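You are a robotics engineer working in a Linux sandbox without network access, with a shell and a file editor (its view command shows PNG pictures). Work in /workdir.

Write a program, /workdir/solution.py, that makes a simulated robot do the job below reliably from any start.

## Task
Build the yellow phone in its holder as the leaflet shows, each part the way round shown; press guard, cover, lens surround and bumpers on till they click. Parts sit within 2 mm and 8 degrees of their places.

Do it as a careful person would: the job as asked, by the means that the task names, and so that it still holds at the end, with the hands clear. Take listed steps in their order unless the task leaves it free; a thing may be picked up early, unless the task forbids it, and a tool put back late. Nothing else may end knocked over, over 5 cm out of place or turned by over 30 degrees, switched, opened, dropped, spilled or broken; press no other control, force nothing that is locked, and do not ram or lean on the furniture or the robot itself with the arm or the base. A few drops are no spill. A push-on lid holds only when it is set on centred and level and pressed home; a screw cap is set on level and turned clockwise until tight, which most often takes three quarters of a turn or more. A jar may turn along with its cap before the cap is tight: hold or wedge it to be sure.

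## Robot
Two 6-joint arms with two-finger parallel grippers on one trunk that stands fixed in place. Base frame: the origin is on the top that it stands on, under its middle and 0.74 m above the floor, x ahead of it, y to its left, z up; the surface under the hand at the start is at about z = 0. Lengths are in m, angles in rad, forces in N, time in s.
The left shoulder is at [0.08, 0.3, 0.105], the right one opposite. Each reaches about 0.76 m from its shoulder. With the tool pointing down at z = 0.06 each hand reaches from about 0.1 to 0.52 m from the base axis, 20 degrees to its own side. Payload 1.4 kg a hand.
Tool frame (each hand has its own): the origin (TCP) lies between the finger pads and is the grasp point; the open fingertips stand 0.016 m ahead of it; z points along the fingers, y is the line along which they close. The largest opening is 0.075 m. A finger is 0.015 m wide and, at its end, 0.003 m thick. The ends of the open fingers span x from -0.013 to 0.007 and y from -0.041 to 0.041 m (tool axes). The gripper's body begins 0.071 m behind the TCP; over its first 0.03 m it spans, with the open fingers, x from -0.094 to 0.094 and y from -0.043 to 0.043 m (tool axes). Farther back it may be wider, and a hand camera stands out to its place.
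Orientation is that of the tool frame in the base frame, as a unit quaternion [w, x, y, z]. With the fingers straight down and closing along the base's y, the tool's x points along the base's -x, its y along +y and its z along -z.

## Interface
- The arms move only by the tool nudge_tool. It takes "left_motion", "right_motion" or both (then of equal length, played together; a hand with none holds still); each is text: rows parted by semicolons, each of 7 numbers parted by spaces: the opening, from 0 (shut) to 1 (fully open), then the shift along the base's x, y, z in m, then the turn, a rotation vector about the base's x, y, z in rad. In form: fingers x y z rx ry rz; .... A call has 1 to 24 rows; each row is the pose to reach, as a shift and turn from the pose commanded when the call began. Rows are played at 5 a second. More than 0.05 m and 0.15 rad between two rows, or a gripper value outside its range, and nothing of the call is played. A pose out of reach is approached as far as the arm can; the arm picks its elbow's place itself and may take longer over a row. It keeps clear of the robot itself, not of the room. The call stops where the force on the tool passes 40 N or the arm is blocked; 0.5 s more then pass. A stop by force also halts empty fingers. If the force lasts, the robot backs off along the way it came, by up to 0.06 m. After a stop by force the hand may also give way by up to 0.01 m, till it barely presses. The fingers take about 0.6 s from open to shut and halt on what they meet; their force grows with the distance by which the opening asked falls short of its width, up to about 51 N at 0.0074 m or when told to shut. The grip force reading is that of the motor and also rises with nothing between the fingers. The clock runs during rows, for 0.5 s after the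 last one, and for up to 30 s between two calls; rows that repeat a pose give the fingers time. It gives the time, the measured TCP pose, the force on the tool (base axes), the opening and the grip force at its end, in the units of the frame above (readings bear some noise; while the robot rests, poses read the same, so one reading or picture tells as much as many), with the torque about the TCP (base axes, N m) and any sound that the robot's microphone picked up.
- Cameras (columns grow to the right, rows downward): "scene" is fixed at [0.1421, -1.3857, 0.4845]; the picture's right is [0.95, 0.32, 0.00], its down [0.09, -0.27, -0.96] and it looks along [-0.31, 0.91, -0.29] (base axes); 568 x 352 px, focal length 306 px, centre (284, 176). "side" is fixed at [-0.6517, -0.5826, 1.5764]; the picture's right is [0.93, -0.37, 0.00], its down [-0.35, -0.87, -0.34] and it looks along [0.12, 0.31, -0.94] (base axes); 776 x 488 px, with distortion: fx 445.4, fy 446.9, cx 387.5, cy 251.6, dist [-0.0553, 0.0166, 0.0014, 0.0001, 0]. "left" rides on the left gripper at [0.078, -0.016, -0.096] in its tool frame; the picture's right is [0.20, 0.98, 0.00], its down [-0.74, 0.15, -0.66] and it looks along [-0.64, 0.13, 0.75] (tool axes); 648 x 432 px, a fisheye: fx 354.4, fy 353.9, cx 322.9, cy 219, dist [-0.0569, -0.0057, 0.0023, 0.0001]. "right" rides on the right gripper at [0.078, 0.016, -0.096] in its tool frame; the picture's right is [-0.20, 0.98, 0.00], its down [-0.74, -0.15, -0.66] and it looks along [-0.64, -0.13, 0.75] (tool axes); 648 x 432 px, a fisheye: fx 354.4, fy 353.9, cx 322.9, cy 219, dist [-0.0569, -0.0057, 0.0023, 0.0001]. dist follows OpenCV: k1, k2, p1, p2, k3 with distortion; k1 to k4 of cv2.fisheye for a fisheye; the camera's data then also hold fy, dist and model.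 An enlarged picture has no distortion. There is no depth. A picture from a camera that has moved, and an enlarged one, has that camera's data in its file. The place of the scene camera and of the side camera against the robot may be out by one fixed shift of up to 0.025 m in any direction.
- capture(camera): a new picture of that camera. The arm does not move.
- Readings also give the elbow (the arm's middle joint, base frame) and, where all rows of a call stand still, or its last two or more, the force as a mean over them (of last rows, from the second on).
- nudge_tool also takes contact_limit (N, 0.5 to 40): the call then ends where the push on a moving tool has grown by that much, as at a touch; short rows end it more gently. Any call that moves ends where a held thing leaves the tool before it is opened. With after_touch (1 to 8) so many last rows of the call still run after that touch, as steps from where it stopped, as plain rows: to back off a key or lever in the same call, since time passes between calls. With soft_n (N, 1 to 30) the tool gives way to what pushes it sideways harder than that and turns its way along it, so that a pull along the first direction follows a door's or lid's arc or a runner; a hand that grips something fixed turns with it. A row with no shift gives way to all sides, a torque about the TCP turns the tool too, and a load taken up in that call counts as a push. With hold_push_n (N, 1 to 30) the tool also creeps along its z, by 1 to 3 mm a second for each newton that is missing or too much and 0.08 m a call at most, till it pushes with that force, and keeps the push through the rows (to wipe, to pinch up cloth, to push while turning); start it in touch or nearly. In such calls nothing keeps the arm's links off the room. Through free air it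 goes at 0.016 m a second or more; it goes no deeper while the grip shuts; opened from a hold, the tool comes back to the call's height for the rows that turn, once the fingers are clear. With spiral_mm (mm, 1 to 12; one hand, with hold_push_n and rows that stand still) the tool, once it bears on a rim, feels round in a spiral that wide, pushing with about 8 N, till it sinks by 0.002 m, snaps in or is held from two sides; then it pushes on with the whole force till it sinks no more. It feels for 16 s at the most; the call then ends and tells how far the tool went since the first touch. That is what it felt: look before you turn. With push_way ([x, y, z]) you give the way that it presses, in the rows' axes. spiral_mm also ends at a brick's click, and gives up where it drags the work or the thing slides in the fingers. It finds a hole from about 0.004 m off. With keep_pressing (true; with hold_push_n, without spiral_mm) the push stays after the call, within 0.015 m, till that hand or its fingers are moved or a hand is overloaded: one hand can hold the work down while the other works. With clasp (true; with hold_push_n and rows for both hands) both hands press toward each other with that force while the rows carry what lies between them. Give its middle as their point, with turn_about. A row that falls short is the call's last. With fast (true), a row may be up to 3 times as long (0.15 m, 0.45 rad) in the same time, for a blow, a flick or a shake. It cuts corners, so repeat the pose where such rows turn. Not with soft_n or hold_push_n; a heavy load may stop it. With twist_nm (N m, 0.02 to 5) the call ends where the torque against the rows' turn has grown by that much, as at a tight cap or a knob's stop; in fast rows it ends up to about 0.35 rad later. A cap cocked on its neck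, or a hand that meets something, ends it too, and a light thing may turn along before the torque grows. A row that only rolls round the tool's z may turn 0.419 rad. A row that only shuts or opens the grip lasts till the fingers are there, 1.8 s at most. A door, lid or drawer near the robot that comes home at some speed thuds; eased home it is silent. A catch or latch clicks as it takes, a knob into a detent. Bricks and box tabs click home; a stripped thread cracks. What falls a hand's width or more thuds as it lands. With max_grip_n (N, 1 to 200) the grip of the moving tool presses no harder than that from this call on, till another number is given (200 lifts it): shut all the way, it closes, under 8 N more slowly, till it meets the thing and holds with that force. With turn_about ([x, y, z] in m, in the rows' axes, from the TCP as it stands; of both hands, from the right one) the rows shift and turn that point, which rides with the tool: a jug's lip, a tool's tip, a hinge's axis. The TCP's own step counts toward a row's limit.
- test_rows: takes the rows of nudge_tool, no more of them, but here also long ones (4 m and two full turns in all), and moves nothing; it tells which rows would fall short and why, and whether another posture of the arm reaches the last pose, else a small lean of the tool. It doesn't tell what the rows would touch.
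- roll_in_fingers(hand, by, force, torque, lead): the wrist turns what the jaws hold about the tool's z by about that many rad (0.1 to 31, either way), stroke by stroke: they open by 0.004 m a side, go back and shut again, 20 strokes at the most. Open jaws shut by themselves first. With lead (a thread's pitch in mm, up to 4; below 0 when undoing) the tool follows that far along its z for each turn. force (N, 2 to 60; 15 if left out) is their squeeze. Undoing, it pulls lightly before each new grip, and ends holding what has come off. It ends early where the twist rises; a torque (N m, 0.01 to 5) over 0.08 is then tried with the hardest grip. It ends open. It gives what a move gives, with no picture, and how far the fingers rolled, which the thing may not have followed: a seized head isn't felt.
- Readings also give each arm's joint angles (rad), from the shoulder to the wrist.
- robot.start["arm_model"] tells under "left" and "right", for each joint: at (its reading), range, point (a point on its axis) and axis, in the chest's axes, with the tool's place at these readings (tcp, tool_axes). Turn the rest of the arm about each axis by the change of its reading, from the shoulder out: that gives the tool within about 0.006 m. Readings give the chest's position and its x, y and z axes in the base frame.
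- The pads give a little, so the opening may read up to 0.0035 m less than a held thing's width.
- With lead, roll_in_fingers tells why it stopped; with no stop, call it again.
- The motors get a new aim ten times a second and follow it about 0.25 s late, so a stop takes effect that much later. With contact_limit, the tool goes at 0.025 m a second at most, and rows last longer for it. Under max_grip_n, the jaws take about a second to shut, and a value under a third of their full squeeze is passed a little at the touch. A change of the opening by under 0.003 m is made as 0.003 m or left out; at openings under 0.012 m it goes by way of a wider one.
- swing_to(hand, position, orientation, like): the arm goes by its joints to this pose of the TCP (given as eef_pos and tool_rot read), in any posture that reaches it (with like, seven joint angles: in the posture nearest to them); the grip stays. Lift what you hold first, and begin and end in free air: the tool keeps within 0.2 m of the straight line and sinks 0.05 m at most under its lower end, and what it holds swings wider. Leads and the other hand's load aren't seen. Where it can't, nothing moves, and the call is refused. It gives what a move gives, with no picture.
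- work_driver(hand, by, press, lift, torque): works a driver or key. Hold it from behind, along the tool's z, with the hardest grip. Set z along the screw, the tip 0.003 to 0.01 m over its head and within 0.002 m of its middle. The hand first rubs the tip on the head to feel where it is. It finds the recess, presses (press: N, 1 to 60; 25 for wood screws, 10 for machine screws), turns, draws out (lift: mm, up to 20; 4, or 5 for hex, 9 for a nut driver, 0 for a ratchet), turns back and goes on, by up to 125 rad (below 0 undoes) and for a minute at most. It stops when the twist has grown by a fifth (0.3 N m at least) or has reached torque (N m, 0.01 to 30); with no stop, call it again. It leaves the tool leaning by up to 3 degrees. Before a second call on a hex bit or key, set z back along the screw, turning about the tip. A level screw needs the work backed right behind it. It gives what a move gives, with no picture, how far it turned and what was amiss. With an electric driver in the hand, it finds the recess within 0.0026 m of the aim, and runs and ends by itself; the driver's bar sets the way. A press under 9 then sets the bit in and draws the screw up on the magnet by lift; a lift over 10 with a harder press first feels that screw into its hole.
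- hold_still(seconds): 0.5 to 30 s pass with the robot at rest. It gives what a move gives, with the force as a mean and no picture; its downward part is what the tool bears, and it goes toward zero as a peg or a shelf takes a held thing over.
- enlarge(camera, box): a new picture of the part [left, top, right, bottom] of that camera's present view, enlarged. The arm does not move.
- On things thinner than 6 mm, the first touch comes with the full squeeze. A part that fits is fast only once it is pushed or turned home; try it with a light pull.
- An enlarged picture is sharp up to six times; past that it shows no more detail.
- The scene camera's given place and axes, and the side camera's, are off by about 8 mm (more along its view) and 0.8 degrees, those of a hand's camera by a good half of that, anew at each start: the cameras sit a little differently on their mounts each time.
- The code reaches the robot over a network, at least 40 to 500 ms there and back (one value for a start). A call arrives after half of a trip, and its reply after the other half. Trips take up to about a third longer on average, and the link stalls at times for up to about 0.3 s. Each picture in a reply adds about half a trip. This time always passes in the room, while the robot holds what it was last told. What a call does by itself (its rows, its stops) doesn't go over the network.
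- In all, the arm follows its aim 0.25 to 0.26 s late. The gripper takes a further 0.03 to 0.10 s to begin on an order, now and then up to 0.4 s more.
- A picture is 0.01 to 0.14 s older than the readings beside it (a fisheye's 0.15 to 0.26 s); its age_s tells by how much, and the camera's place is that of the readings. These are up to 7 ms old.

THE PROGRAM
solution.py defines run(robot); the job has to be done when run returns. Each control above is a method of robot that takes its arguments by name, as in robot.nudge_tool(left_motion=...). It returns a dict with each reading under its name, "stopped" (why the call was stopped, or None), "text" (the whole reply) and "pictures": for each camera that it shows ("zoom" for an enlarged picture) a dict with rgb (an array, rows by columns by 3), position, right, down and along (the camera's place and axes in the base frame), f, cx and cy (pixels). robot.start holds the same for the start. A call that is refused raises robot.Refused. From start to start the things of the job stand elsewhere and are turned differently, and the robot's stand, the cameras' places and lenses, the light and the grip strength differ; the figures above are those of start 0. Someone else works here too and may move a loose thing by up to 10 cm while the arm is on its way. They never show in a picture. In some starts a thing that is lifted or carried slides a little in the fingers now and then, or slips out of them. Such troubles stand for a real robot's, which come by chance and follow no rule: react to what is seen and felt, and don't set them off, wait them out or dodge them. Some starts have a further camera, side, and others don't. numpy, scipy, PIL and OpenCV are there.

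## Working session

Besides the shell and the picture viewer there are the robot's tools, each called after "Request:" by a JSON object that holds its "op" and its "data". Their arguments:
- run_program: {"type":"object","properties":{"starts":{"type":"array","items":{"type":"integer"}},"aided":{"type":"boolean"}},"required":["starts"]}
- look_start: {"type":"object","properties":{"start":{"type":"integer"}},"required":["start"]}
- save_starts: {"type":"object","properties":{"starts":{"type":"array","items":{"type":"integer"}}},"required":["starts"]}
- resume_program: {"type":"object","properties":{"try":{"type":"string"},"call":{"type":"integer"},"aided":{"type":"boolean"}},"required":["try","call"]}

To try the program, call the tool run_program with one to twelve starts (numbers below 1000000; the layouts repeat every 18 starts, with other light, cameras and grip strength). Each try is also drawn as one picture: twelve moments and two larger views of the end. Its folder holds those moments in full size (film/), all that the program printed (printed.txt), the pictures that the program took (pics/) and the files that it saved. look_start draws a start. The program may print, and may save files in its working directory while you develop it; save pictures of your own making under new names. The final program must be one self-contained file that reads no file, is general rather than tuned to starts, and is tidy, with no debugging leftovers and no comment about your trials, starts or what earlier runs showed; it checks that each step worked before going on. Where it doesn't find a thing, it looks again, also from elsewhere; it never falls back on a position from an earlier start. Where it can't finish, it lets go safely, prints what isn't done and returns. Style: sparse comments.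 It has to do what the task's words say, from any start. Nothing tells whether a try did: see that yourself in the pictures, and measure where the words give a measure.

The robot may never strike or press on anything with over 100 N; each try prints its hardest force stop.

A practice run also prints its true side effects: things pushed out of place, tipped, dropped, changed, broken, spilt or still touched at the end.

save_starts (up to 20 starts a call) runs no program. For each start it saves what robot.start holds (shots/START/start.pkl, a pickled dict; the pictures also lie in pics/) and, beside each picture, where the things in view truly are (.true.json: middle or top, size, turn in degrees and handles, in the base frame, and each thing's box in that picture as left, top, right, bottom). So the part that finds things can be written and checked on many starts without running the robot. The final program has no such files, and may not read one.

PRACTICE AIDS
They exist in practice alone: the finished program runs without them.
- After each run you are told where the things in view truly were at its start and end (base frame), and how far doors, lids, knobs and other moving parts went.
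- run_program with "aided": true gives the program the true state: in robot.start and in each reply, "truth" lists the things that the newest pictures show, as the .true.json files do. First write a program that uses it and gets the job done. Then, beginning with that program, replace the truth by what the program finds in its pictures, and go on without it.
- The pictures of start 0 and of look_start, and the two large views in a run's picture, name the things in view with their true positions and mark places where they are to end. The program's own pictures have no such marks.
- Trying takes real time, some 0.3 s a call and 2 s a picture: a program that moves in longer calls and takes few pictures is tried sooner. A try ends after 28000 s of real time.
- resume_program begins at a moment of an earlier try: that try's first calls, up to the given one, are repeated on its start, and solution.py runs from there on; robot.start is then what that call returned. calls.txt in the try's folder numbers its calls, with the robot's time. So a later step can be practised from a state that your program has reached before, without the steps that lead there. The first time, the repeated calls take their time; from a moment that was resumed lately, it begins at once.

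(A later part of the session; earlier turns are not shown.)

View /workdir/pics/c.jpg

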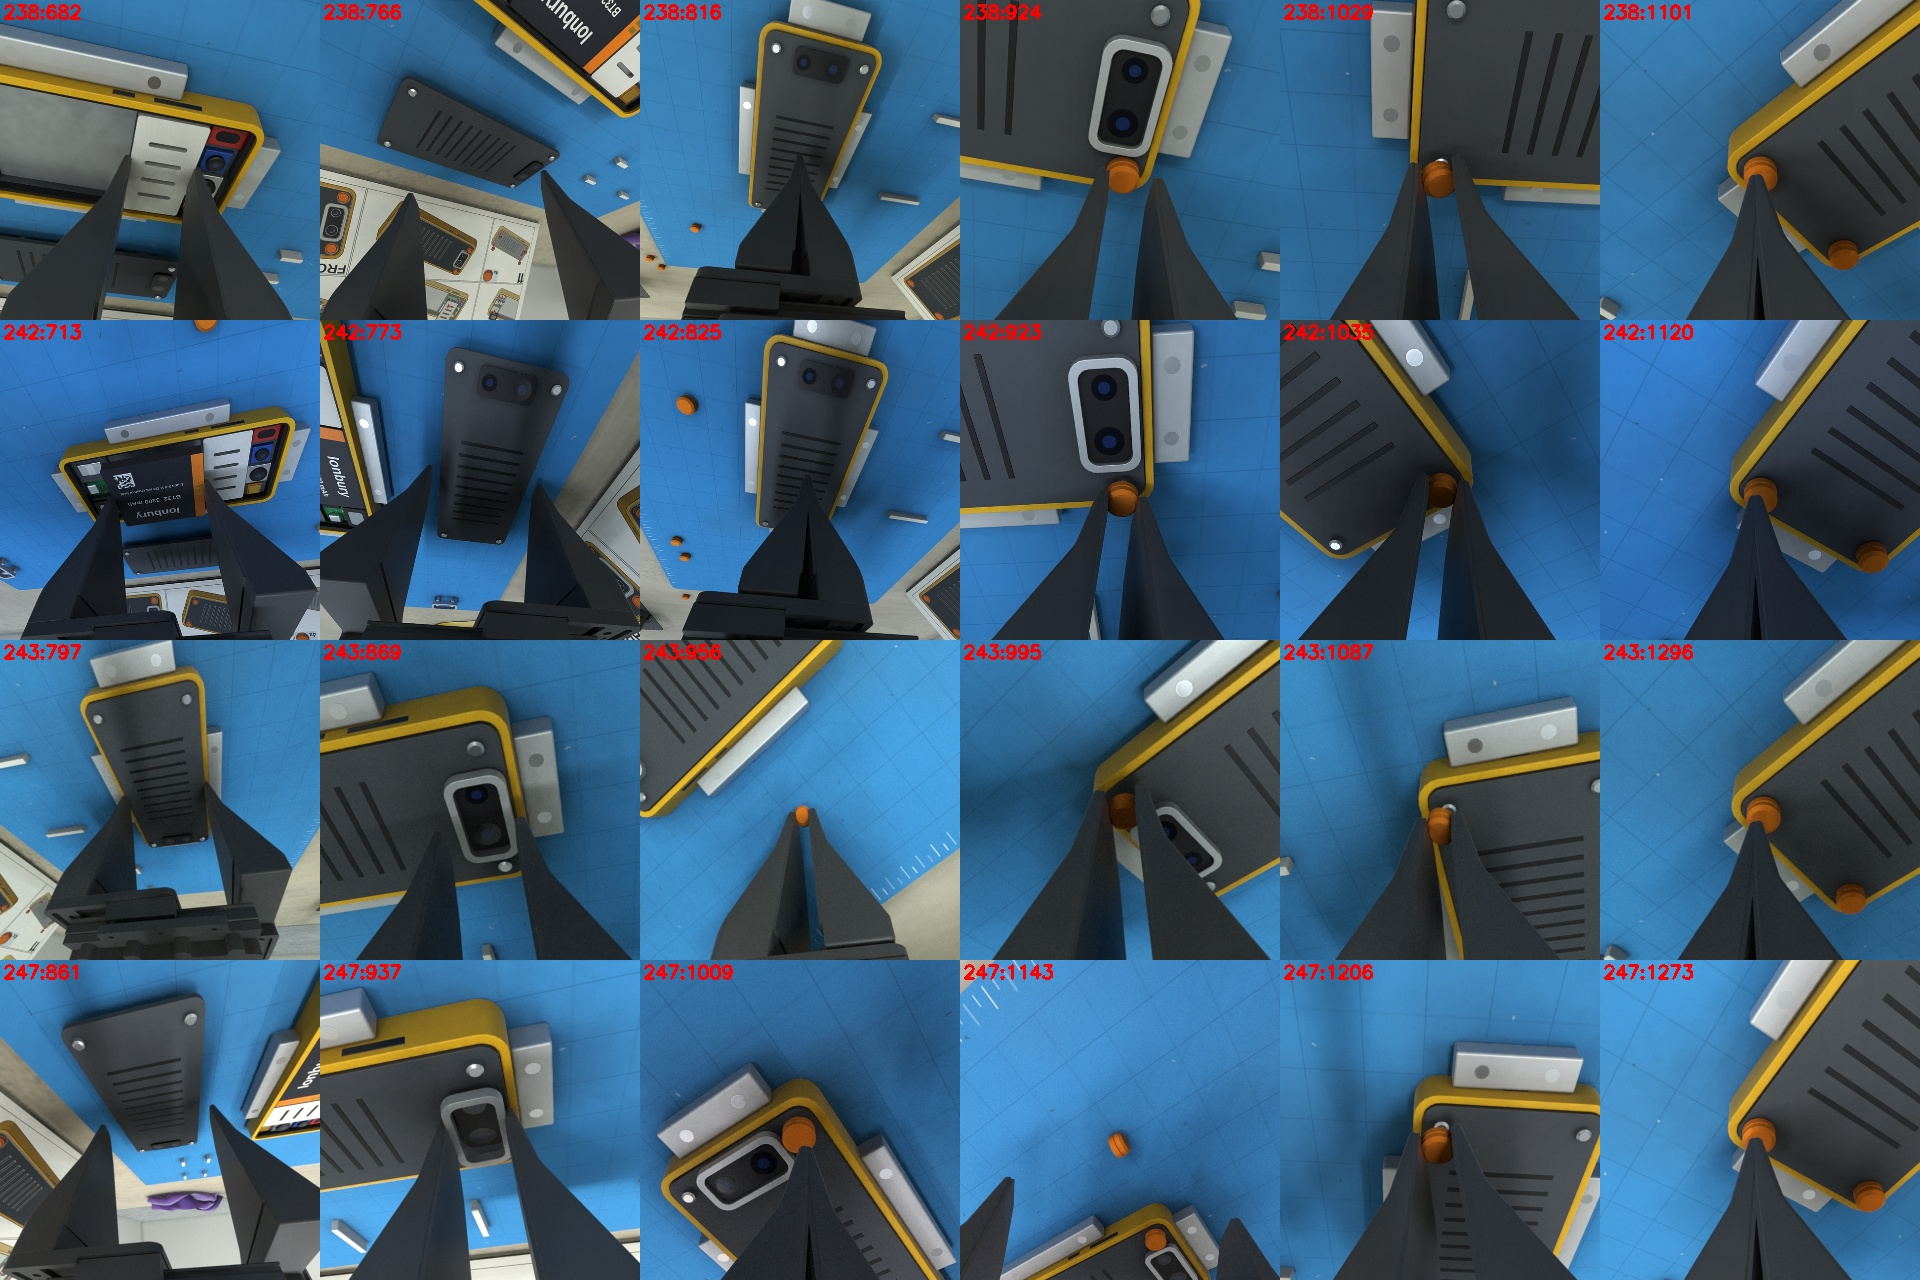

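View /workdir/pics/b.jpg

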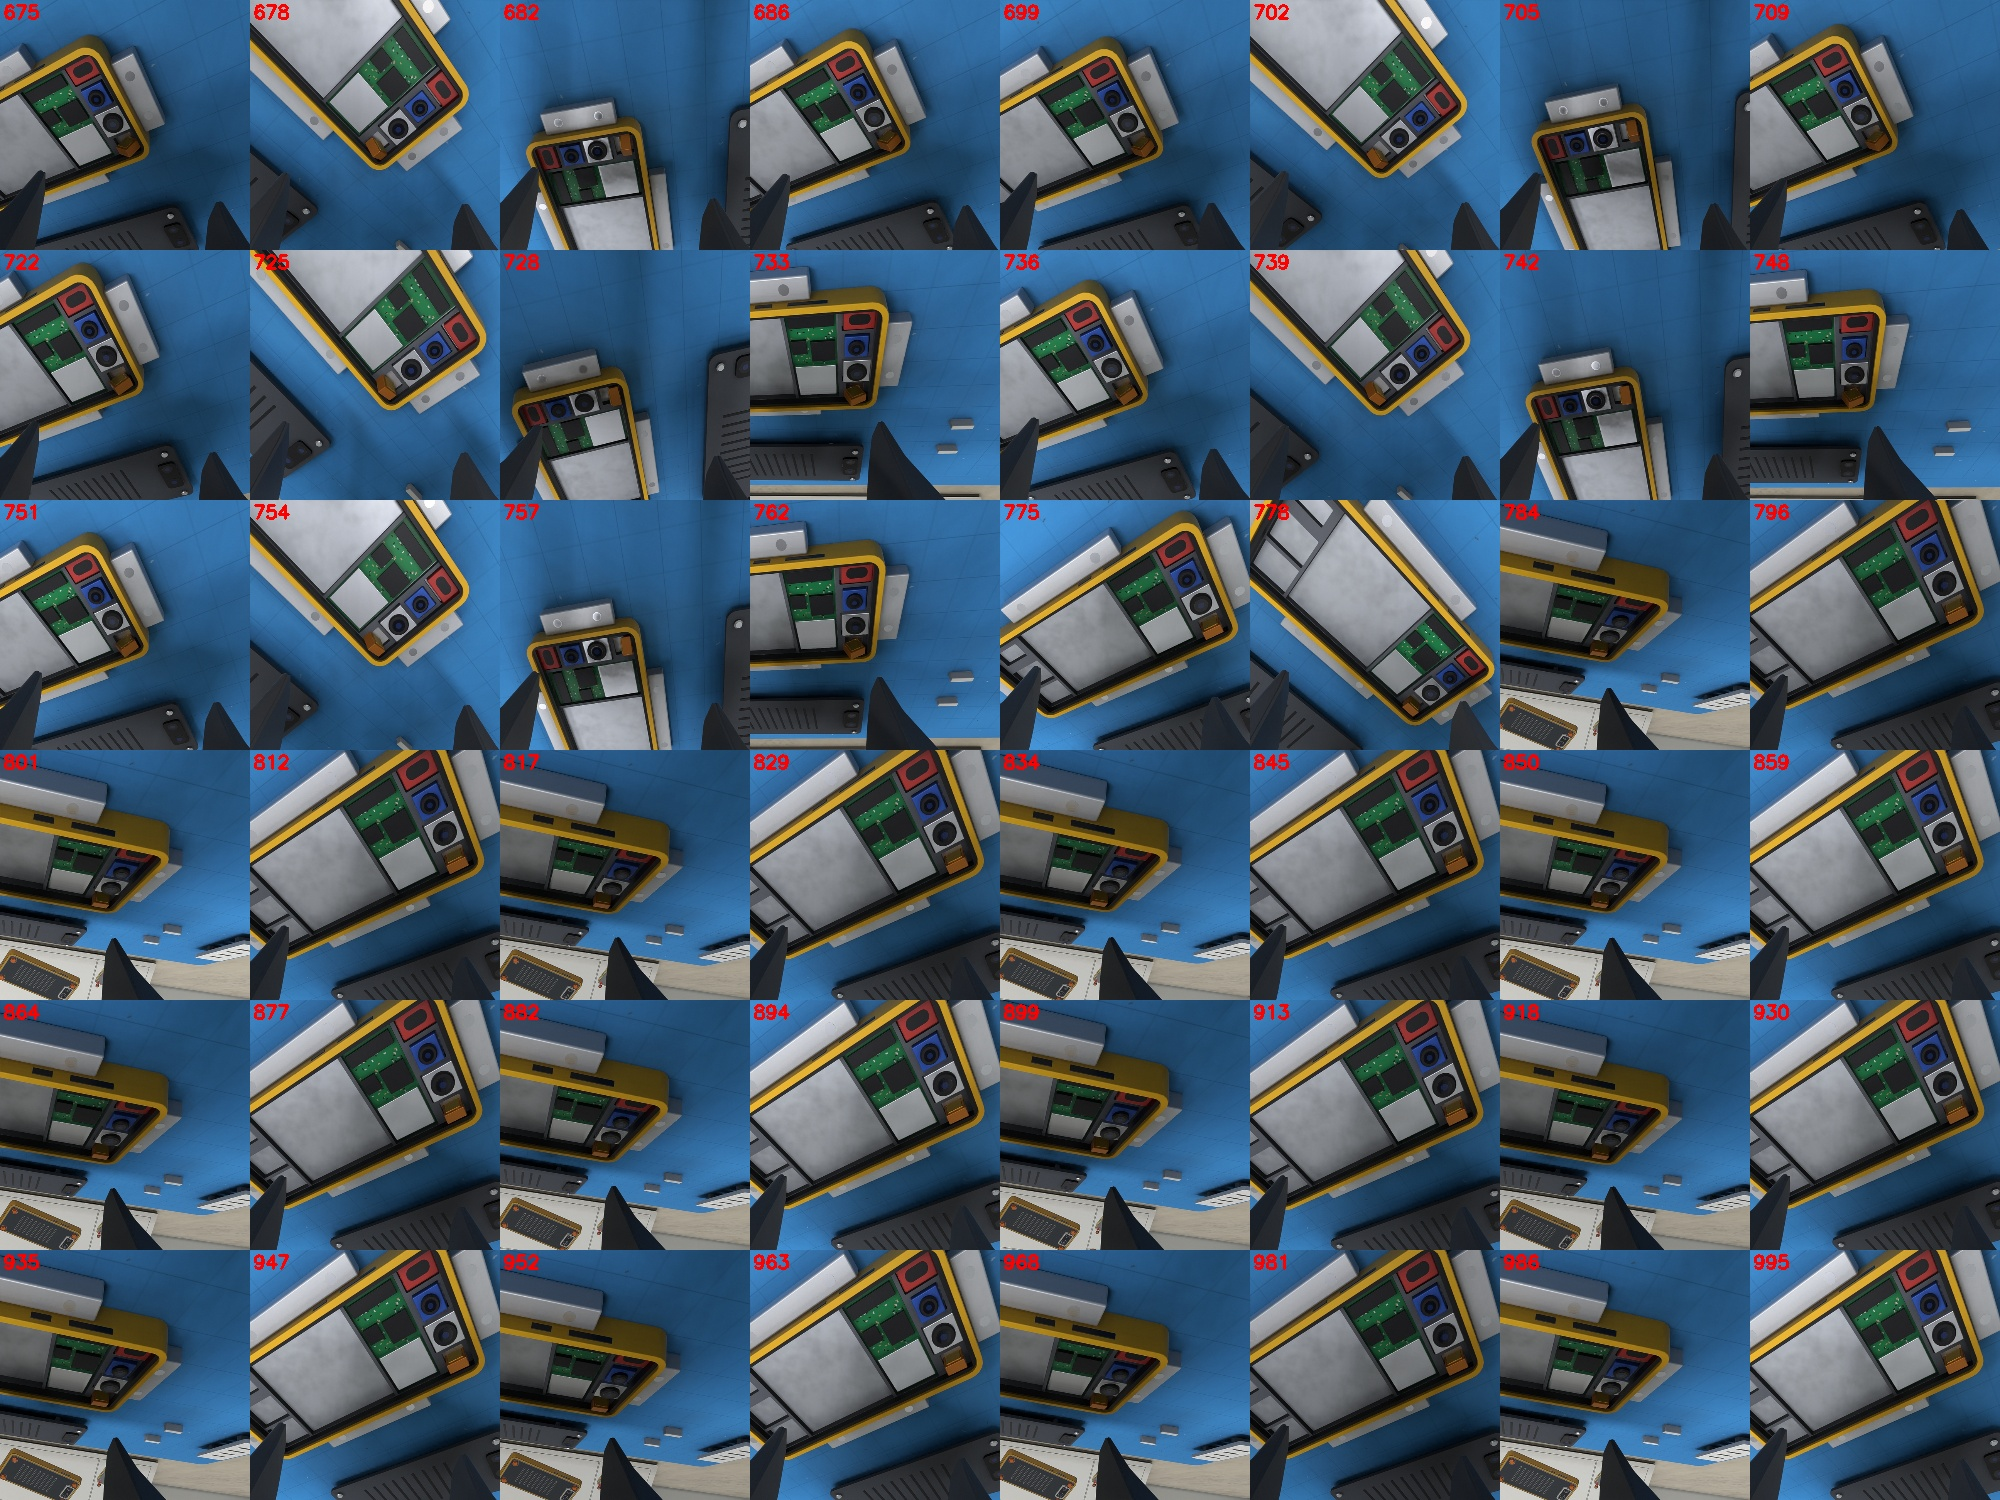

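```bash
cd /workdir && cat src/j_plan.py && cat src/g_parts.py
```

```text
TILTS = np.array([0, 8, -8, 16, -16, 24, -24, 30, -32, 34, -39, -45]) * DEG
EASY = 9.0


class Move:
    """A way to take a part to a goal. The hold is the part's pose in the tool's axes."""

    def __init__(self, arm, part, hold, width, opening, goal, cost):
        self.arm, self.part, self.hold, self.goal, self.cost = arm, part, hold, goal, cost
        self.width, self.opening, self.final = width, opening, False

    @property
    def outline(self):
        return apply(self.hold, self.part.kind.hull)

    def drop(self, relief):
        """How far over the goal the part must be let go for the fingers to have room."""
        return max(relief.lift(self.goal @ inv(self.hold), hand_points(self.width, self.width + 2.5, 0.3)), 0)

    def clear(self, relief):
        """The height over the goal at which neither part nor hand would touch, were they somewhat off."""
        points = np.vstack([apply(self.hold, self.part.kind.shape.edges[:, :3]), hand_points(self.width, self.width, 0)])
        return relief.lift(shifted(self.goal @ inv(self.hold), 3 * np.array([X, Y, -X, -Y])), points).max()


def closing_ways(part):
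    """The lines along which the fingers can close on a part, with its width along each."""
    R, size = part.T[:3, :3], part.kind.size
    if part.kind.symmetry:
        return [(s * R[:, i], size[i]) for i in (0, 1) for s in (1, -1) if abs(R[2, i]) < 0.65 and size[i] < 66]
    if abs(R[2, 2]) > 0.97:
        return [(R @ turn(Z * a) @ X, size[0]) for a in np.arange(0, 360, 15) * DEG]
    return [(s * unit(np.cross(Z, R[:, 2])), size[0]) for s in (1, -1)]


def pad_area(part, tools):
    """The area in which a pad meets the part, and its middle's distance from the part's."""
    pad = np.stack(np.meshgrid(np.linspace(-5, 5, 11), 0, -np.arange(0.1, 9, 0.2)), -1).reshape(-1, 3)
    half = np.r_[part.kind.body.half, part.kind.body.z[1] / 2]
    holds = inv(part.T @ pose(half[2] * Z)) @ tools
    points = pad @ np.swapaxes(holds[:, :3, :3], 1, 2) + holds[:, None, :3, 3]
    on = (abs(points) < half).all(-1)
    if not part.kind.symmetry:
        on &= norm(points[..., :2]) < 1.5
    # The very end of a pad holds poorly.
    on = on * np.clip(-pad[:, 2] - 0.5, 0.1, 1)
    count = on.sum(1)
    return count * (0.2 if part.kind.symmetry else 0.5), norm(
        (points * on[..., None]).sum(1) / np.maximum(count, 1)[:, None] * (1, 1, 0.3))


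def grasp_families(part, relief):
    """For each closing line and tilt, the tool poses that hold the part and touch nothing else."""
    kind = part.kind
    body = apply(part.T, kind.body.hull())
    middle, height = body.mean(0), kind.body.z[1]
    for way, width in closing_ways(part):
        down = unit(way[2] * way - Z)
        side = np.cross(way, down)
        top, span = ((middle - body) @ down).max(), ((body - middle) @ side).max()
        openings = np.minimum(width + np.array([10, 6, 3.5, 3]), OPEN)
        rooms = [hand_points(width, opening, margin) for opening, margin in zip(openings, (1.5, 1, 0.3, 0))]
        for tilt in TILTS:
            depths = [d - 5.6 * abs(np.sin(tilt)) for d in (0.75, 1.4, 1.9, 2.4, 3.0, 3.8, 4.6, 5.6, 6.8, 8, 10)
                      if d < 2 * top + 1.5 + 3 * abs(tilt)]
            offsets = (0, 15, -15, 30, -30) if span > 50 else np.array([0, 2, -2, 4, -4, 6.5, -6.5]) + 4 * tilt
            spots = np.array([middle + side * u + down * (d - top) for u in offsets for d in depths])
            tools = pose(spots, turn(way * tilt) @ np.c_[side, way, down])
            area, lever = pad_area(part, tools)
            # As a last resort the fingers may bear on what is beside the part.
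            limits = [-min(0.6, height / 5)] * 3 + [min(1, height / 3)]
            free = np.array([relief.lift(tools, room) < limit for room, limit in zip(rooms, limits)])
            choice = free.argmax(0)
            cost = 25 / (area + 1) + 1.2 * lever / (span + 3) + 4 * tilt ** 2 + np.array([0, 0.5, 2, 7])[choice]
            good = free.any(0) & (area > (7 if height > 2 else 1))
            if good.any():
                yield tools[good], width, openings[choice[good]], cost[good]


def reach_cost(arm, tools, opening):
    margin = np.minimum(arm.ease(tools, opening), arm.ease(shifted(tools, 30 * Z), opening) + 0.02)
    return np.where(margin > 0.02, np.interp(margin, (0.02, 0.05, 0.25), (4, 1, 0)), np.inf)


def transfers(arms, part, goals, extra, relief, slack, tilt=47.2 * DEG):
    """The best move to each goal that can be reached, cheapest first. Drops over slack count against it."""
    families = list(grasp_families(part, relief))
    if not families or not len(goals):
        return []
    carries = goals @ inv(part.T)
    firsts = np.array([family[0][0] for family in families])
    lasts = carries @ firsts[:, None]
    reach = np.full((len(arms),) + lasts.shape[:2], np.inf)
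    opening = max(family[2].max() for family in families)
    for cost, arm in zip(reach, arms):
        first = reach_cost(arm, firsts, opening)
        rows, columns = np.nonzero(np.isfinite(first)[:, None] & (lasts[..., 2, 2] < -np.cos(tilt)))
        if len(rows):
            cost[rows, columns] = first[rows] + reach_cost(arm, lasts[rows, columns], opening)
    bounds = reach.min(0) + np.array([family[3].min() for family in families])[:, None] + extra
    moves = {}
    for i, k in zip(*np.unravel_index(np.argsort(bounds, None)[:400], bounds.shape)):
        if bounds[i, k] < (moves[k].cost if k in moves else np.inf):
            tools, width, openings, costs = families[i]
            drop = np.maximum(relief.lift(carries[k] @ tools, hand_points(width, width + 2.5, 0.3)), 0)
            total = bounds[i, k] - costs.min() + costs + 0.1 * drop + 0.8 * np.maximum(drop - slack, 0)
            j = total.argmin()
            if drop[j] < slack + 7 and (k not in moves or total[j] < moves[k].cost):
                moves[k] = Move(arms[reach[:, i, k].argmin()], part, inv(tools[j]) @ part.T, width, openings[j],
                                goals[k], total[j])
    return sorted(moves.values(), key=lambda move: move.cost)


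def free_spots(arms, kind, relief):
    """Roomy points of the mat: one handy for each arm and one for both."""
    points = np.stack(np.mgrid[-170:190:2, -270:270:2, :1], -1)[:, :, 0] + MAT_TOP * Z
    room = 2 * cv2.distanceTransform((relief.at(points) == MAT_TOP).astype(np.uint8), cv2.DIST_L2, 5)
    room -= min(kind.radius, 45)
    awkward = [abs(norm(points - arm.shoulder) - 330) + 0.3 * norm(points) for arm in arms]
    costs = [cost + 4 * np.maximum(30 - room, 0) + 1000 * (room < 8) for cost in awkward + [np.max(awkward, 0)]]
    return np.unique([points.reshape(-1, 3)[cost.argmin()] for cost in costs], axis=0)


def resting_poses(part, up, spots, leans):
    """Poses on the mat in which the part's own direction `up` is on top, or nearly so."""
    now = part.T[2, :3]
    for lean in leans:
        top = turn(unit(np.cross(up, now)) * min(lean, np.arccos(np.clip(up @ now, -1, 1)))) @ up
        R = Rotation.align_vectors([Z], [top])[0].as_matrix()
        R = turn(Z * np.arange(0, 360, 30)[:, None] * DEG) @ R
        for spot in spots:
            centres = spot - (part.kind.hull - part.kind.middle).dot(top).min() * Z
            for T in pose(centres - R @ part.kind.middle, R):
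                yield T, lean


def sides_of(part):
    """The directions of the part that can be on top when it rests, from upright to upside down."""
    now = part.T[2, :3]
    across = [X, -X, Y, -Y] if part.kind.symmetry or abs(now[2]) > 0.97 else [unit(now * (1, 1, 0))]
    return [[Z], across if part.kind.chunky else [], [-Z]]


def levelled(part, ground):
    """The part as it comes to rest on level ground of that height."""
    R = part.T[:3, :3]
    up = max(sum(sides_of(part), []), key=lambda up: up @ R[2])
    R = Rotation.align_vectors([Z], [R @ up])[0].as_matrix() @ R
    rest = Part(part.kind, pose(part.middle - R @ part.kind.middle, R))
    rest.T[2, 3] += ground - rest.bottom
    return rest


class Planner:
    """Chooses the next move for a part: to its place, or first onto the mat to turn it or take it anew."""

    def __init__(self, arms, bench, part, place):
        self.arms, self.place, self.relief = arms, place, bench.relief(part)
        self.spots = free_spots(arms, part.kind, self.relief)

    def staging(self, part, ups, leans):
        options = [option for up in ups if up @ part.T[2, :3] > -0.3
                   for option in resting_poses(part, up, self.spots, leans)]
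        goals = np.array([T for T, _ in options]).reshape(-1, 4, 4)
        yaws = np.arctan2(goals[:, 1, 0], goals[:, 0, 0]) * (part.kind.symmetry or 0)
        tall = goals[:, 2, :3].dot(part.kind.size * (1, 1, 0)) ** 2 / part.kind.radius ** 2
        extra = np.array([4 * lean for _, lean in options]) + tall - (goals[:, 2, 2] > 0.9) * (np.cos(yaws) - 1) / 2
        clear = np.all([self.relief.lift(shifted(goals, 4 * way), part.kind.shape.faces[:, :3]) < 0.5
                        for way in (X, Y, -X, -Y)], 0)
        return transfers(self.arms, part, goals[clear], extra[clear], self.relief, 0)

    def topples(self, part):
        """Moves that turn a flat part from its back to past its edge, so that it falls the right way up."""
        ups = turn(np.array([X, Y, -X, -Y]) * 75 * DEG) @ Z
        goals = np.array([T for up in ups for T, _ in resting_poses(part, up, self.spots, (0,))])
        cramped = np.maximum(200 - norm(goals[:, :3, 3] - np.mean([arm.shoulder for arm in self.arms], 0)), 0)
        return transfers(self.arms, part, goals, cramped / 15, self.relief, 45, 75 * DEG)

    def progress(self, part):
        """The moves that bring a part to its place or nearer to upright."""
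        rank = np.digitize(-part.T[2, 2], (-0.7, 0.7))
        if rank == 2 and not part.kind.chunky:
            return self.topples(part)
        if tilt_of(part.T) > 6 * DEG:
            for ups in sides_of(part)[:rank + (not part.flat)]:
                moves = [move for move in self.staging(part, ups, (0, 6 * DEG, 13 * DEG)) if move.cost < 2 * EASY]
                if moves:
                    return moves
            return []
        moves = transfers(self.arms, part, part.kind.alike(self.place), 0, self.relief, part.kind.mouth - 1)
        for move in moves:
            move.final = True
        return moves

    def plan(self, part):
        moves = self.progress(part)
        if moves and moves[0].final and moves[0].cost < EASY:
            return moves[0]
        options = [move for move in moves if not move.final][:8]
        if not options:
            sides = sum(sides_of(part), [])
            options = self.staging(part, [max(sides, key=lambda up: up @ part.T[2, :3])], (0,))[:12]
        limit = moves[0].cost - 2 if moves and moves[0].final else 1.5 * EASY
        for move in options:
            if any(onward.cost < limit for onward in self.progress(levelled(Part(part.kind, move.goal), MAT_TOP))):
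                return move
        return next(iter(moves + options), None)

    def shoves(self, arm, part):
        """Ways to push a part that cannot be taken to where it can, best first: the tool's two poses and the opening."""
        found = []
        yaw = np.arctan2(part.T[1, 0], part.T[0, 0])
        for way in turn(Z * (yaw + np.arange(0, 360, 22.5)[:, None] * DEG)) @ X:
            lifts = self.relief.lift(shifted(part.T, np.arange(0, 54, 3)[:, None] * way), part.kind.shape.faces[:, :3])
            length = 3 * np.r_[lifts > max(lifts[0], 0) + 0.7, True].argmax() - 9
            options = []
            for tools, opening in strokes(part, way, length, self.relief) if length > 10 else []:
                q, margins = arm.joints_for(tools)
                room = arm.chain.room(q, opening).min()
                if margins.min() > 0.05 and room > -10:
                    options.append((8 * (1 + tools[0, 2, 2]) - min(room, 20) / 3, tools, opening))
            if options:
                moved = Part(part.kind, shifted(part.T, length * way))
                ground = self.relief.at(apply(moved.T, part.kind.shape.faces[:, :3]))
                onward = self.plan(levelled(moved, ground.max()))
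                extra = (onward.cost if onward else 25) + abs(ground - MAT_TOP).mean() + np.ptp(ground) - length / 8
                found += [(cost + extra, *rest) for cost, *rest in options]
        return [option[1:] for option in sorted(found, key=lambda option: option[0])]


def strokes(part, way, length, relief):
    """First and last poses in which the hind one of the open fingers pushes a part along the ground."""
    hull, side = apply(part.T, part.kind.body.hull()), np.cross(way, Z)
    rear, span = (hull @ way).min(), np.ptp(hull @ way) + 8
    top = hull[hull @ way < rear + 3, 2].max()
    for opening, sign, tilt in product((OPEN, span) if span <= OPEN else (), (1, -1), TILTS):
        R = turn(way * sign * tilt) @ np.c_[-sign * side, sign * way, -Z]
        spot = way * (rear - 3 + opening / 2) + side * (part.middle @ side)
        tools = pose(spot + np.arange(-2, length + 2, 2)[:, None] * way - R[:, 0] * np.sign(-R[2, 0].round(2)) * 2, R)
        level = relief.lift(tools, hand_points(opening - 2, opening, 1)).max()
        if level - 6.6 * abs(R[2, 0]) < top - 0.9:
            yield shifted(tools[[1, -1]], (level - 1) * Z), opening


def pressing_pose(arm, part, relief, beside):
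    """The cost, tool pose and opening with which the fingertips bear on the part's top and on nothing beside it."""
    # The surround is a ring: a fingertip goes aslant across each of its long sides.
    opening = 21.0 * (part.kind is SURROUND)
    way = part.middle - arm.shoulder
    leans = np.arange(-4, 5)[:, None] * 8 * DEG
    if opening:
        R = (turn(Z * np.array([48, 132, 228, 312])[:, None] * DEG) @ DOWN @ turn(leans * Y)[:, None]).reshape(-1, 3, 3)
    else:
        rolls = turn(Z * np.arange(0, 360, 15)[:, None] * DEG) @ DOWN
        R = (turn(leans * unit(np.cross(Z, way)))[:, None] @ rolls).reshape(-1, 3, 3)
    R = R[np.isfinite(reach_cost(arm, pose(part.middle, R), opening))]
    if not len(R):
        return np.inf, None, opening
    shifts = np.stack(np.mgrid[-2:3, -2:3, :1], -1).reshape(-1, 3) * 1.2 * (not opening)
    # A leaning fingertip touches with its lowest corner, which is to come down near the middle.
    low = R[:, :, 0] * np.clip(-R[:, 2, :1] * 30, -5, 5)
    tools = pose(part.middle + shifts[:, None] - low, R).reshape(-1, 4, 4)
    tools = shifted(tools, relief.lift(tools, hand_points(opening - 0.6, opening, 0))[:, None] * Z)
    room = np.array([beside.lift(tools, hand_points(opening - 0.6, opening, margin)) < -0.3 for margin in (0.3, 1, 2, 3)])
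    cost = (reach_cost(arm, tools, opening) + 6 * (1 + tools[:, 2, 2]) ** 0.5 + 0.4 * np.repeat(norm(shifts), len(R))
            + np.where(arm.parked, 1.3, 0.4 * norm(gap(tools, arm.tool)[:, 3:])) - room.sum(0) - 5 * room[0])
    return cost.min(), tools[cost.argmin()], opening




DARK, SLATE, SILVER, TABLE, PALE, WHITE, RED, ORANGE, AMBER, GOLD, GREEN, NAVY = range(1, 13)
COVER_TOP = LEDGE + 3
STUDS = [(23.6 * i, 60 * j) for j in (1, -1) for i in (1, -1)]


class Kind:
    """A kind of part. Its own axes are those it has in the phone, from the middle of its underside.

    The mouth is the height over its place at which it meets what takes it. One that clicks is
    pressed with up to so many newtons.
    """

    def __init__(self, name, places, symmetry, blocks, mouth=PARTITION - FLOOR, push=0, walls=None):
        self.name, self.symmetry, self.mouth, self.push, self.clicks = name, symmetry, mouth, push, push > 0
        self.places = [pose(p) for p in places]
        self.body = blocks[0]
        self.size = np.r_[2 * self.body.half, max(b.z[1] for b in blocks)]
        self.radius = norm(self.body.half)
        self.middle = Z * self.size[2] / 2
        self.chunky = self.size[2] > 0.3 * self.size[:2].min()
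        self.step = np.clip(self.radius / 16, 0.6, 1.5)
        self.shape = Shape(blocks, self.step, np.clip(self.radius / 7, 1.1, 2.6), walls)
        self.sparse = Shape(blocks, 9, self.radius / 4.5, walls).faces
        self.colours = sorted({b.colour for b in blocks if b.colour})
        self.hull = np.vstack([b.hull() for b in blocks])

    def alike(self, T):
        """The poses in which the part looks as it does at T."""
        n = self.symmetry or 12
        return T @ pose(R=turn(Z * np.arange(n)[:, None] * 2 * np.pi / n))

    def twins(self, T):
        """Other poses in which the part has much the same outline as at T."""
        axes = (X, Y, Z) if self.symmetry == 1 else (X,)
        pivots = [self.middle] + [self.body.z[1] / 2 * Z] * (not self.chunky)
        return [T @ pose(pivot, turn(np.pi * axis)) @ pose(-pivot) for pivot in pivots for axis in axes]


def disc(diameter, z, colour, **more):
    return Block((diameter, diameter), z, colour, corner=diameter / 2, **more)


LOGIC = Kind('logic board', [(0, 34.43, FLOOR)], 1, [
    Block((54.6, 25), (0, 1.2), GREEN, corner=1),
    Block((22, 23), (1.2, 3), SILVER, at=(15.2, 0)), Block((6, 22.8), (1.2, 3), DARK, at=(-22, 0)),
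    Block((12.6, 12.6), (1.2, 3), DARK, at=(-4.8, 5)), Block((8, 8), (1.2, 3), DARK, at=(-8, -7.5))])
BLUE = Kind('blue camera', [(-8.75, 56.95, FLOOR)], 4, [
    Block((12, 12), (0, 6.05), NAVY, bevel=0.3), disc(8.4, (6.05, 7.8), DARK, bevel=0.2)])
LARGE = Kind('large camera', [(7.27, 56.95, FLOOR)], 4, [
    Block((15, 15), (0, 5.8), SILVER, bevel=0.3), disc(11.1, (5.8, 7.5), DARK, bevel=0.2)])
EARPIECE = Kind('earpiece', [(-22.21, 56.95, FLOOR)], 2, [
    Block((10, 15), (0, 5.55), RED, bevel=0.3), Block((5.1, 10.1), (5.55, 5.55), DARK, corner=2.55)])
SELFIE = Kind('selfie camera', [(22.27, 56.95, FLOOR)], 4, [
    Block((10, 10), (0, 5.65), AMBER, bevel=0.3), Block((7.5, 7.5), (5.65, 6.1), GOLD)])
PORT = Kind('port board', [(0, -53.59, FLOOR)], 1, [
    Block((16, 21), (0, 1.05), GREEN, corner=1), Block((12, 4), (1.05, 3), DARK, at=(0, 6.5)),
    Block((8.7, 7.2), (1.05, 4.05), SILVER, at=(0, -6.2), corner=1.2, bevel=0.8)])
SPEAKER = Kind('loudspeaker', [(18.88, -53.59, FLOOR)], 2, [
    Block((16.4, 21), (0, 7.1), DARK, bevel=0.4), Block((10.1, 14.1), (7.1, 7.1), PALE, corner=2)])
MOTOR = Kind('vibration motor', [(-19.01, -53.59, FLOOR)], 2, [
    Block((9, 16), (0, 5.35), SILVER, bevel=0.4), Block((8.8, 5.1), (5.35, 5.35), WHITE)])
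GUARD = Kind('guard', [(0, 34.43, PARTITION)], 2, [Block((55, 28.1), (0, 3.5), WHITE, corner=1.6)] + [
    Block((2.35, 16), (3.5, 3.5), None, at=(x, 0), corner=1.17) for x in (-15, -5, 5, 15)], 1.5, 26)
BATTERY = Kind('battery', [(0, -10.55, FLOOR)], 1, [
    Block((54.6, 60), (0, 7.6), DARK, bevel=0.3), Block((54, 6.7), (7.6, 7.6), ORANGE, at=(0, 26.35))])
COVER = Kind('cover', [(0, 0, LEDGE)], 1, [
    Block((59.4, 133.9), (0, 3), SLATE, corner=5.3), Block((28, 13), (3, 5), DARK, at=(0, 56.95), corner=3)] + [
    disc(4.9, (3, 5), SILVER, at=at, bevel=0.4) for at in STUDS] + [
    Block((38, 2), (3, 3), None, at=(0, y)) for y in (-40, -32)], RIM - LEDGE, 32)
SURROUND = Kind('lens surround', [(0, 56.95, COVER_TOP)], 2, [
    Block((33.9, 18.8), (0, 3.45), SILVER, corner=5.3),
    Block((28.9, 13.8), (0, 3.45), None, corner=3.3, hollow=True)], 2, 28, [
    box(-13, 13, 6.9, 9.4, 0, 3.45), box(-13, 13, -9.4, -6.9, 0, 3.45),
    box(14.45, 16.95, -5.5, 5.5, 0, 3.45), box(-16.95, -14.45, -5.5, 5.5, 0, 3.45)])
BUMPER = Kind('bumper', [(*at, COVER_TOP) for at in STUDS], 0, [
    disc(10.45, (0, 4.95), ORANGE), disc(8.2, (4.95, 6), ORANGE, bevel=0.3)], 2, 20)
# These look the same either way up.
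TWO_FACED = (GUARD, SURROUND)
# In the leaflet's order.
KINDS = [LOGIC, BLUE, LARGE, EARPIECE, SELFIE, PORT, SPEAKER, MOTOR, GUARD, BATTERY, COVER, SURROUND, BUMPER]
```

```bash
cd /workdir && cat dev/common.py && ls -t dev | head -20 && for f in $(ls -t dev/e[0-9]*.py | head -4); do echo "#### $f"; cat $f; done; cat build.sh
```

```text
import pickle, time, traceback
np.set_printoptions(precision=2, suppress=True, linewidth=220)
TRACE = open('trace.txt', 'w'); LOGF = open('log.pkl', 'wb'); COUNT = [0, 0]; T0 = time.time()
def trace(*a):
    print(*a, file=TRACE, flush=True)
def describe(p):
    if p is None: return 'none'
    return '%s %s t%.0f y%.0f w%.0f sh%.2f su%.2f' % (p.kind.name, p.middle.round(1), tilt_of(p.T) / DEG, np.arctan2(p.T[1, 0], p.T[0, 0]) / DEG, p.worth, p.share, p.support)
def log(tag, arm, view, parts=(), **kw):
    jpg = cv2.imencode('.png', view.rgb, [cv2.IMWRITE_PNG_COMPRESSION, 1])[1]
    bench = JOB[0].bench
    pickle.dump(dict(tag=tag, side=arm.side, png=jpg, cam=(dict(f=view.f[0], fy=view.f[1], cx=view.centre[0] + .5, cy=view.centre[1] + .5, dist=view.dist), view.T),
                     tool=view.T @ inv(arm.mount(arm.errors)), opening=arm.opening, parts=[(p.kind.name, p.T) for p in parts if p], balance=np.median(arm.balance, 0),
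                     bench=[(p.kind.name, p.T, p.seated) for p in bench.parts], stands=bench.stands, leaflet=bench.leaflet, robot=bench.robot, truth=TRUTH[0], **kw), LOGF); LOGF.flush()
    trace('  [pic %d %s]' % (COUNT[0], tag)); COUNT[0] += 1
_play = Arm.play
def _traced_play(self, path, grip=None, **options):
    whole = 'slip'
    try:
        whole = _play(self, path, grip, **options)
        return whole
    finally:
        off = gap(path[-1], self.read)
        extra = [l for l in self.reply['text'].split('\n') if l and not l.startswith(('left_', 'right_', 'chest', 'clock', 'left joints', 'right joints', 'stops so far'))]
        trace('.%.0f' % self.reply['clock'], self.side[0], len(path), options or '', self.tool[:3, 3].round(1), 'off', off[:3].round(1), (off[3:] / DEG).round(1), 'F', self.force, 'op %.1f' % self.opening,
              '' if whole is True else 'BROKEN', extra or '')
Arm.play = _traced_play
JOB = []; TRUTH = [None]
_init = Job.__init__
def _job_init(self, robot):
    _init(self, robot); JOB.append(self)
Job.__init__ = _job_init
_run = run
def run(robot):
    try:
        _run(robot)
    except Exception:
        trace(traceback.format_exc()); raise
    finally:
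        import resource; trace('END real %.0f s, cpu %.0f s, %d MB' % (time.time() - T0, time.process_time(), resource.getrusage(0).ru_maxrss / 1024))
sur.py
m245.py
last.py
e43.py
e42.py
e38.py
r.py
w.py
q.py
h.py
e37.py
p.py
common.py
t36.py
t35.py
t34.py
off.py
t33.py
t32.py
t30.py
#### dev/e43.py


class Spy:
    def __init__(s, r): s._r, s.start, s.Refused = r, r.start, r.Refused
    def __getattr__(s, n):
        def call(**k):
            r = getattr(s._r, n)(**k)
            if r.get('truth'): TRUTH[0] = r['truth']
            return r
        return call
WORD = {PORT: 'port', SURROUND: 'surround', LOGIC: 'logic', GUARD: 'guard', BATTERY: 'battery'}
def true_tilt(kind):
    return next((t.get('tilt') for t in TRUTH[0] if WORD[kind] in t['name']), None)
def flip(job, kind, least):
    done = 0
    for _ in range(least + 4):
        try:
            job.free_hands()
            part = next(iter(job.bench.loose(kind)), None)
            near = part.middle if part else 0 * X
            part = part and job.inspect(part) or job.search(kind, near)
            tilt = true_tilt(kind)
            trace('FLIP', kind.name, 'seen %.0f true' % (tilt_of(part.T) / DEG), tilt, part.middle)
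            if done >= least and (tilt or 0) > 120: return
            planner = Planner(job.arms, job.bench, part, kind.places[0])
            ups = turn(np.array([X, Y, -X, -Y]) * 75 * DEG) @ Z * -np.sign(part.T[2, 2])
            goals = np.array([T for up in ups for T, _ in resting_poses(part, up, planner.spots, (0,))])
            move = transfers(job.arms, part, goals, 0, planner.relief, 45, 75 * DEG)[0]
            trace('FLIP  move', move.arm.side, 'c%.1f' % move.cost, 'tilts %.0f %.0f' % (180 - tilt_of(part.T @ inv(move.hold)) / DEG, 180 - tilt_of(move.goal @ inv(move.hold)) / DEG), 'w', move.width, 'drop %.0f' % move.drop(planner.relief), move.goal[:3, 3])
            job.pick(move); job.stage(move); done += 1
        except Slipped as e:
            trace('FLIP slipped'); f = e.args[0]; f.T = shifted(f.T, job.bench.relief().lift(f.T, kind.hull) * Z); job.bench.parts.append(f)
        except (Trouble, IndexError) as e:
            trace('FLIP trouble', e)
def _run(robot):
    job = Job(Spy(robot)); job.survey()
    for kind, n in ((LOGIC, 1), (GUARD, 1)):
        try:
            job.deadline = job.clock + 900
            if n: flip(job, kind, n)
            job.install(kind, kind.places[0])
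        except Lost as e:
            trace('LOST', e); print('LOST', e)
    job.free_hands(); [park(a) for a in job.arms]
#### dev/e42.py


class Spy:
    def __init__(s, r): s._r, s.start, s.Refused = r, r.start, r.Refused
    def __getattr__(s, n):
        def call(**k):
            r = getattr(s._r, n)(**k)
            if r.get('truth'): TRUTH[0] = r['truth']
            return r
        return call
WORD = {PORT: 'port', SURROUND: 'surround', LOGIC: 'logic', GUARD: 'guard', BATTERY: 'battery'}
def true_tilt(kind):
    return next((t.get('tilt') for t in TRUTH[0] if WORD[kind] in t['name']), None)
def flip(job, kind, least):
    done = 0
    for _ in range(least + 4):
        try:
            job.free_hands()
            part = next(iter(job.bench.loose(kind)), None)
            near = part.middle if part else 0 * X
            part = part and job.inspect(part) or job.search(kind, near)
            tilt = true_tilt(kind)
            trace('FLIP', kind.name, 'seen %.0f true' % (tilt_of(part.T) / DEG), tilt, part.middle)
            if done >= least and (tilt or 0) > 120: return
            planner = Planner(job.arms, job.bench, part, kind.places[0])
            ups = turn(np.array([X, Y, -X, -Y]) * 75 * DEG) @ Z * -np.sign(part.T[2, 2])
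            goals = np.array([T for up in ups for T, _ in resting_poses(part, up, planner.spots, (0,))])
            move = transfers(job.arms, part, goals, 0, planner.relief, 45, 75 * DEG)[0]
            trace('FLIP  move', move.arm.side, 'c%.1f' % move.cost, 'tilts %.0f %.0f' % (180 - tilt_of(part.T @ inv(move.hold)) / DEG, 180 - tilt_of(move.goal @ inv(move.hold)) / DEG), 'w', move.width, 'drop %.0f' % move.drop(planner.relief), move.goal[:3, 3])
            job.pick(move); job.stage(move); done += 1
        except Slipped as e:
            trace('FLIP slipped'); f = e.args[0]; f.T = shifted(f.T, job.bench.relief().lift(f.T, kind.hull) * Z); job.bench.parts.append(f)
        except (Trouble, IndexError) as e:
            trace('FLIP trouble', e)
def _run(robot):
    job = Job(Spy(robot)); job.survey()
    for kind, n in ((LOGIC, 1), (PORT, 3), (GUARD, 1), (BATTERY, 1), (COVER, 0), (SURROUND, 3)):
        try:
            job.deadline = job.clock + 900
            if n: flip(job, kind, n)
            job.install(kind, kind.places[0])
        except Lost as e:
            trace('LOST', e); print('LOST', e)
    job.free_hands(); [park(a) for a in job.arms]
#### dev/e38.py


import zlib
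class Spy:
    def __init__(s, r): s._r, s.start, s.Refused = r, r.start, r.Refused
    def __getattr__(s, n):
        def call(**k):
            r = getattr(s._r, n)(**k)
            if r.get('truth'): TRUTH[0] = r['truth']
            return r
        return call
DUE = [0]
_insert = Job.insert
def _drop_insert(self, move):
    if not DUE[0]:
        return _insert(self, move)
    DUE[0] -= 1
    arm, kind = move.arm, move.part.kind
    for _ in range(50):
        if kind.radius > 20:
            side = RNG.choice([1, 1, -1])
            p = np.array([side * RNG.uniform(25, 58), RNG.uniform(-45, 45) * (0.4 if kind is COVER else 1), 0])
            if RNG.random() < 0.25 and kind is not COVER: p = np.array([RNG.uniform(-25, 25), RNG.choice([1, -1]) * RNG.uniform(62, 90), 0])
        else:
            p = np.array([RNG.uniform(-45, 45), RNG.uniform(-80, 80), 0]) if RNG.random() < 0.5 else move.goal[:3, 3] * (1, 1, 0) + RNG.normal(0, 7, 3) * (1, 1, 0)
        T = pose(p + Z * RNG.uniform(32, 45), turn(Z * RNG.normal(0, 0.25)) @ move.goal[:3, :3]) @ inv(move.hold)
        if arm.ease(T[None], 60)[0] > 0.05: break
    self.go(arm, T)
    trace('DROP', kind.name, p)
    part = move.part; part.T = arm.tool @ move.hold; arm.load = None
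    arm.fingers(min(move.width + 6, OPEN), max_grip_n=200); arm.fingers(arm.grip)
    raise Slipped(part)
Job.insert = _drop_insert
def _run(robot):
    global RNG
    RNG = np.random.default_rng(zlib.crc32(repr(robot.start['left_joint angles']).encode() + robot.start['pictures']['left']['rgb'].tobytes()))
    job = Job(Spy(robot)); job.survey()
    for kind, n in ((LOGIC, 2), (SELFIE, 1), (PORT, 2), (MOTOR, 2), (GUARD, 2), (BATTERY, 2), (COVER, 2), (SURROUND, 2)):
        DUE[0] = n
        try:
            job.install(kind, kind.places[0])
        except Lost as e:
            trace('LOST', e); print('LOST', e); DUE[0] = 0
    job.free_hands(); [park(a) for a in job.arms]
#### dev/e37.py


import zlib
class Spy:
    def __init__(s, r): s._r, s.start, s.Refused = r, r.start, r.Refused
    def __getattr__(s, n):
        def call(**k):
            r = getattr(s._r, n)(**k)
            if r.get('truth'): TRUTH[0] = r['truth']
            return r
        return call
PLAN = dict(at=None, n=0, load=None, due=0)
_rows = Arm.rows
def _drop_rows(self, path, grip):
    rows = _rows(self, path, grip)
    if self.load and PLAN['due']:
        if PLAN['load'] is not self.load:
            PLAN.update(load=self.load, n=0, at=int(RNG.choice([1, 2, 3, 3, 3, 3, 4, 5])))
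        PLAN['n'] += 1
        if PLAN['n'] == PLAN['at']:
            PLAN['due'] -= 1
            key = self.side + '_motion'; r = rows[key].split(';'); k = int(RNG.integers(len(r)))
            wide = '%.4f ' % min((self.load.width + 5) / OPEN, 1)
            tail = [r[min(k + j, len(r) - 1)].split(' ', 1)[1] for j in range(3)]
            rows[key] = ';'.join(r[:min(k, 17)] + [wide + t for t in tail] + ['0 ' + tail[-1]] * 4) if k <= 17 else rows[key]
            PLAN['fired'] = True
            trace('DROP', self.load.part.kind.name, PLAN['n'], k, len(r))
    return rows
Arm.rows = _drop_rows
_play2 = Arm.play
def _drop_play(self, path, grip=None, **options):
    PLAN['fired'] = False
    try:
        whole = _play2(self, path, grip, **options)
        if PLAN['fired']:
            self.aim = self.read
            return self.play([self.aim] * 3, 0) and False
        return whole
    finally:
        if PLAN['fired']: self.aim = self.read
Arm.play = _drop_play
def _run(robot):
    global RNG
    RNG = np.random.default_rng(zlib.crc32(repr(robot.start['left_joint angles']).encode() + robot.start['pictures']['left']['rgb'].tobytes()))
    job = Job(Spy(robot)); job.survey()
    for kind in KINDS:
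        for i, place in enumerate(kind.places):
            PLAN['due'] = int(i < 2)
            try:
                job.install(kind, place)
            except Lost as e:
                trace('LOST', e); print('LOST', e); return
    job.free_hands(); [park(a) for a in job.arms]
#!/bin/bash
# ./build.sh                -> final solution.py (lines tagged #DBG removed)
# ./build.sh dev/common.py  -> solution.py with tracing
cd /workdir; cat src/*.py | grep -v '#DBG' > lib.py
if [ $# -eq 0 ]; then cp lib.py solution.py; else cat src/*.py "$@" > solution.py; fi
python3 -m py_compile solution.py && wc -l solution.py
```

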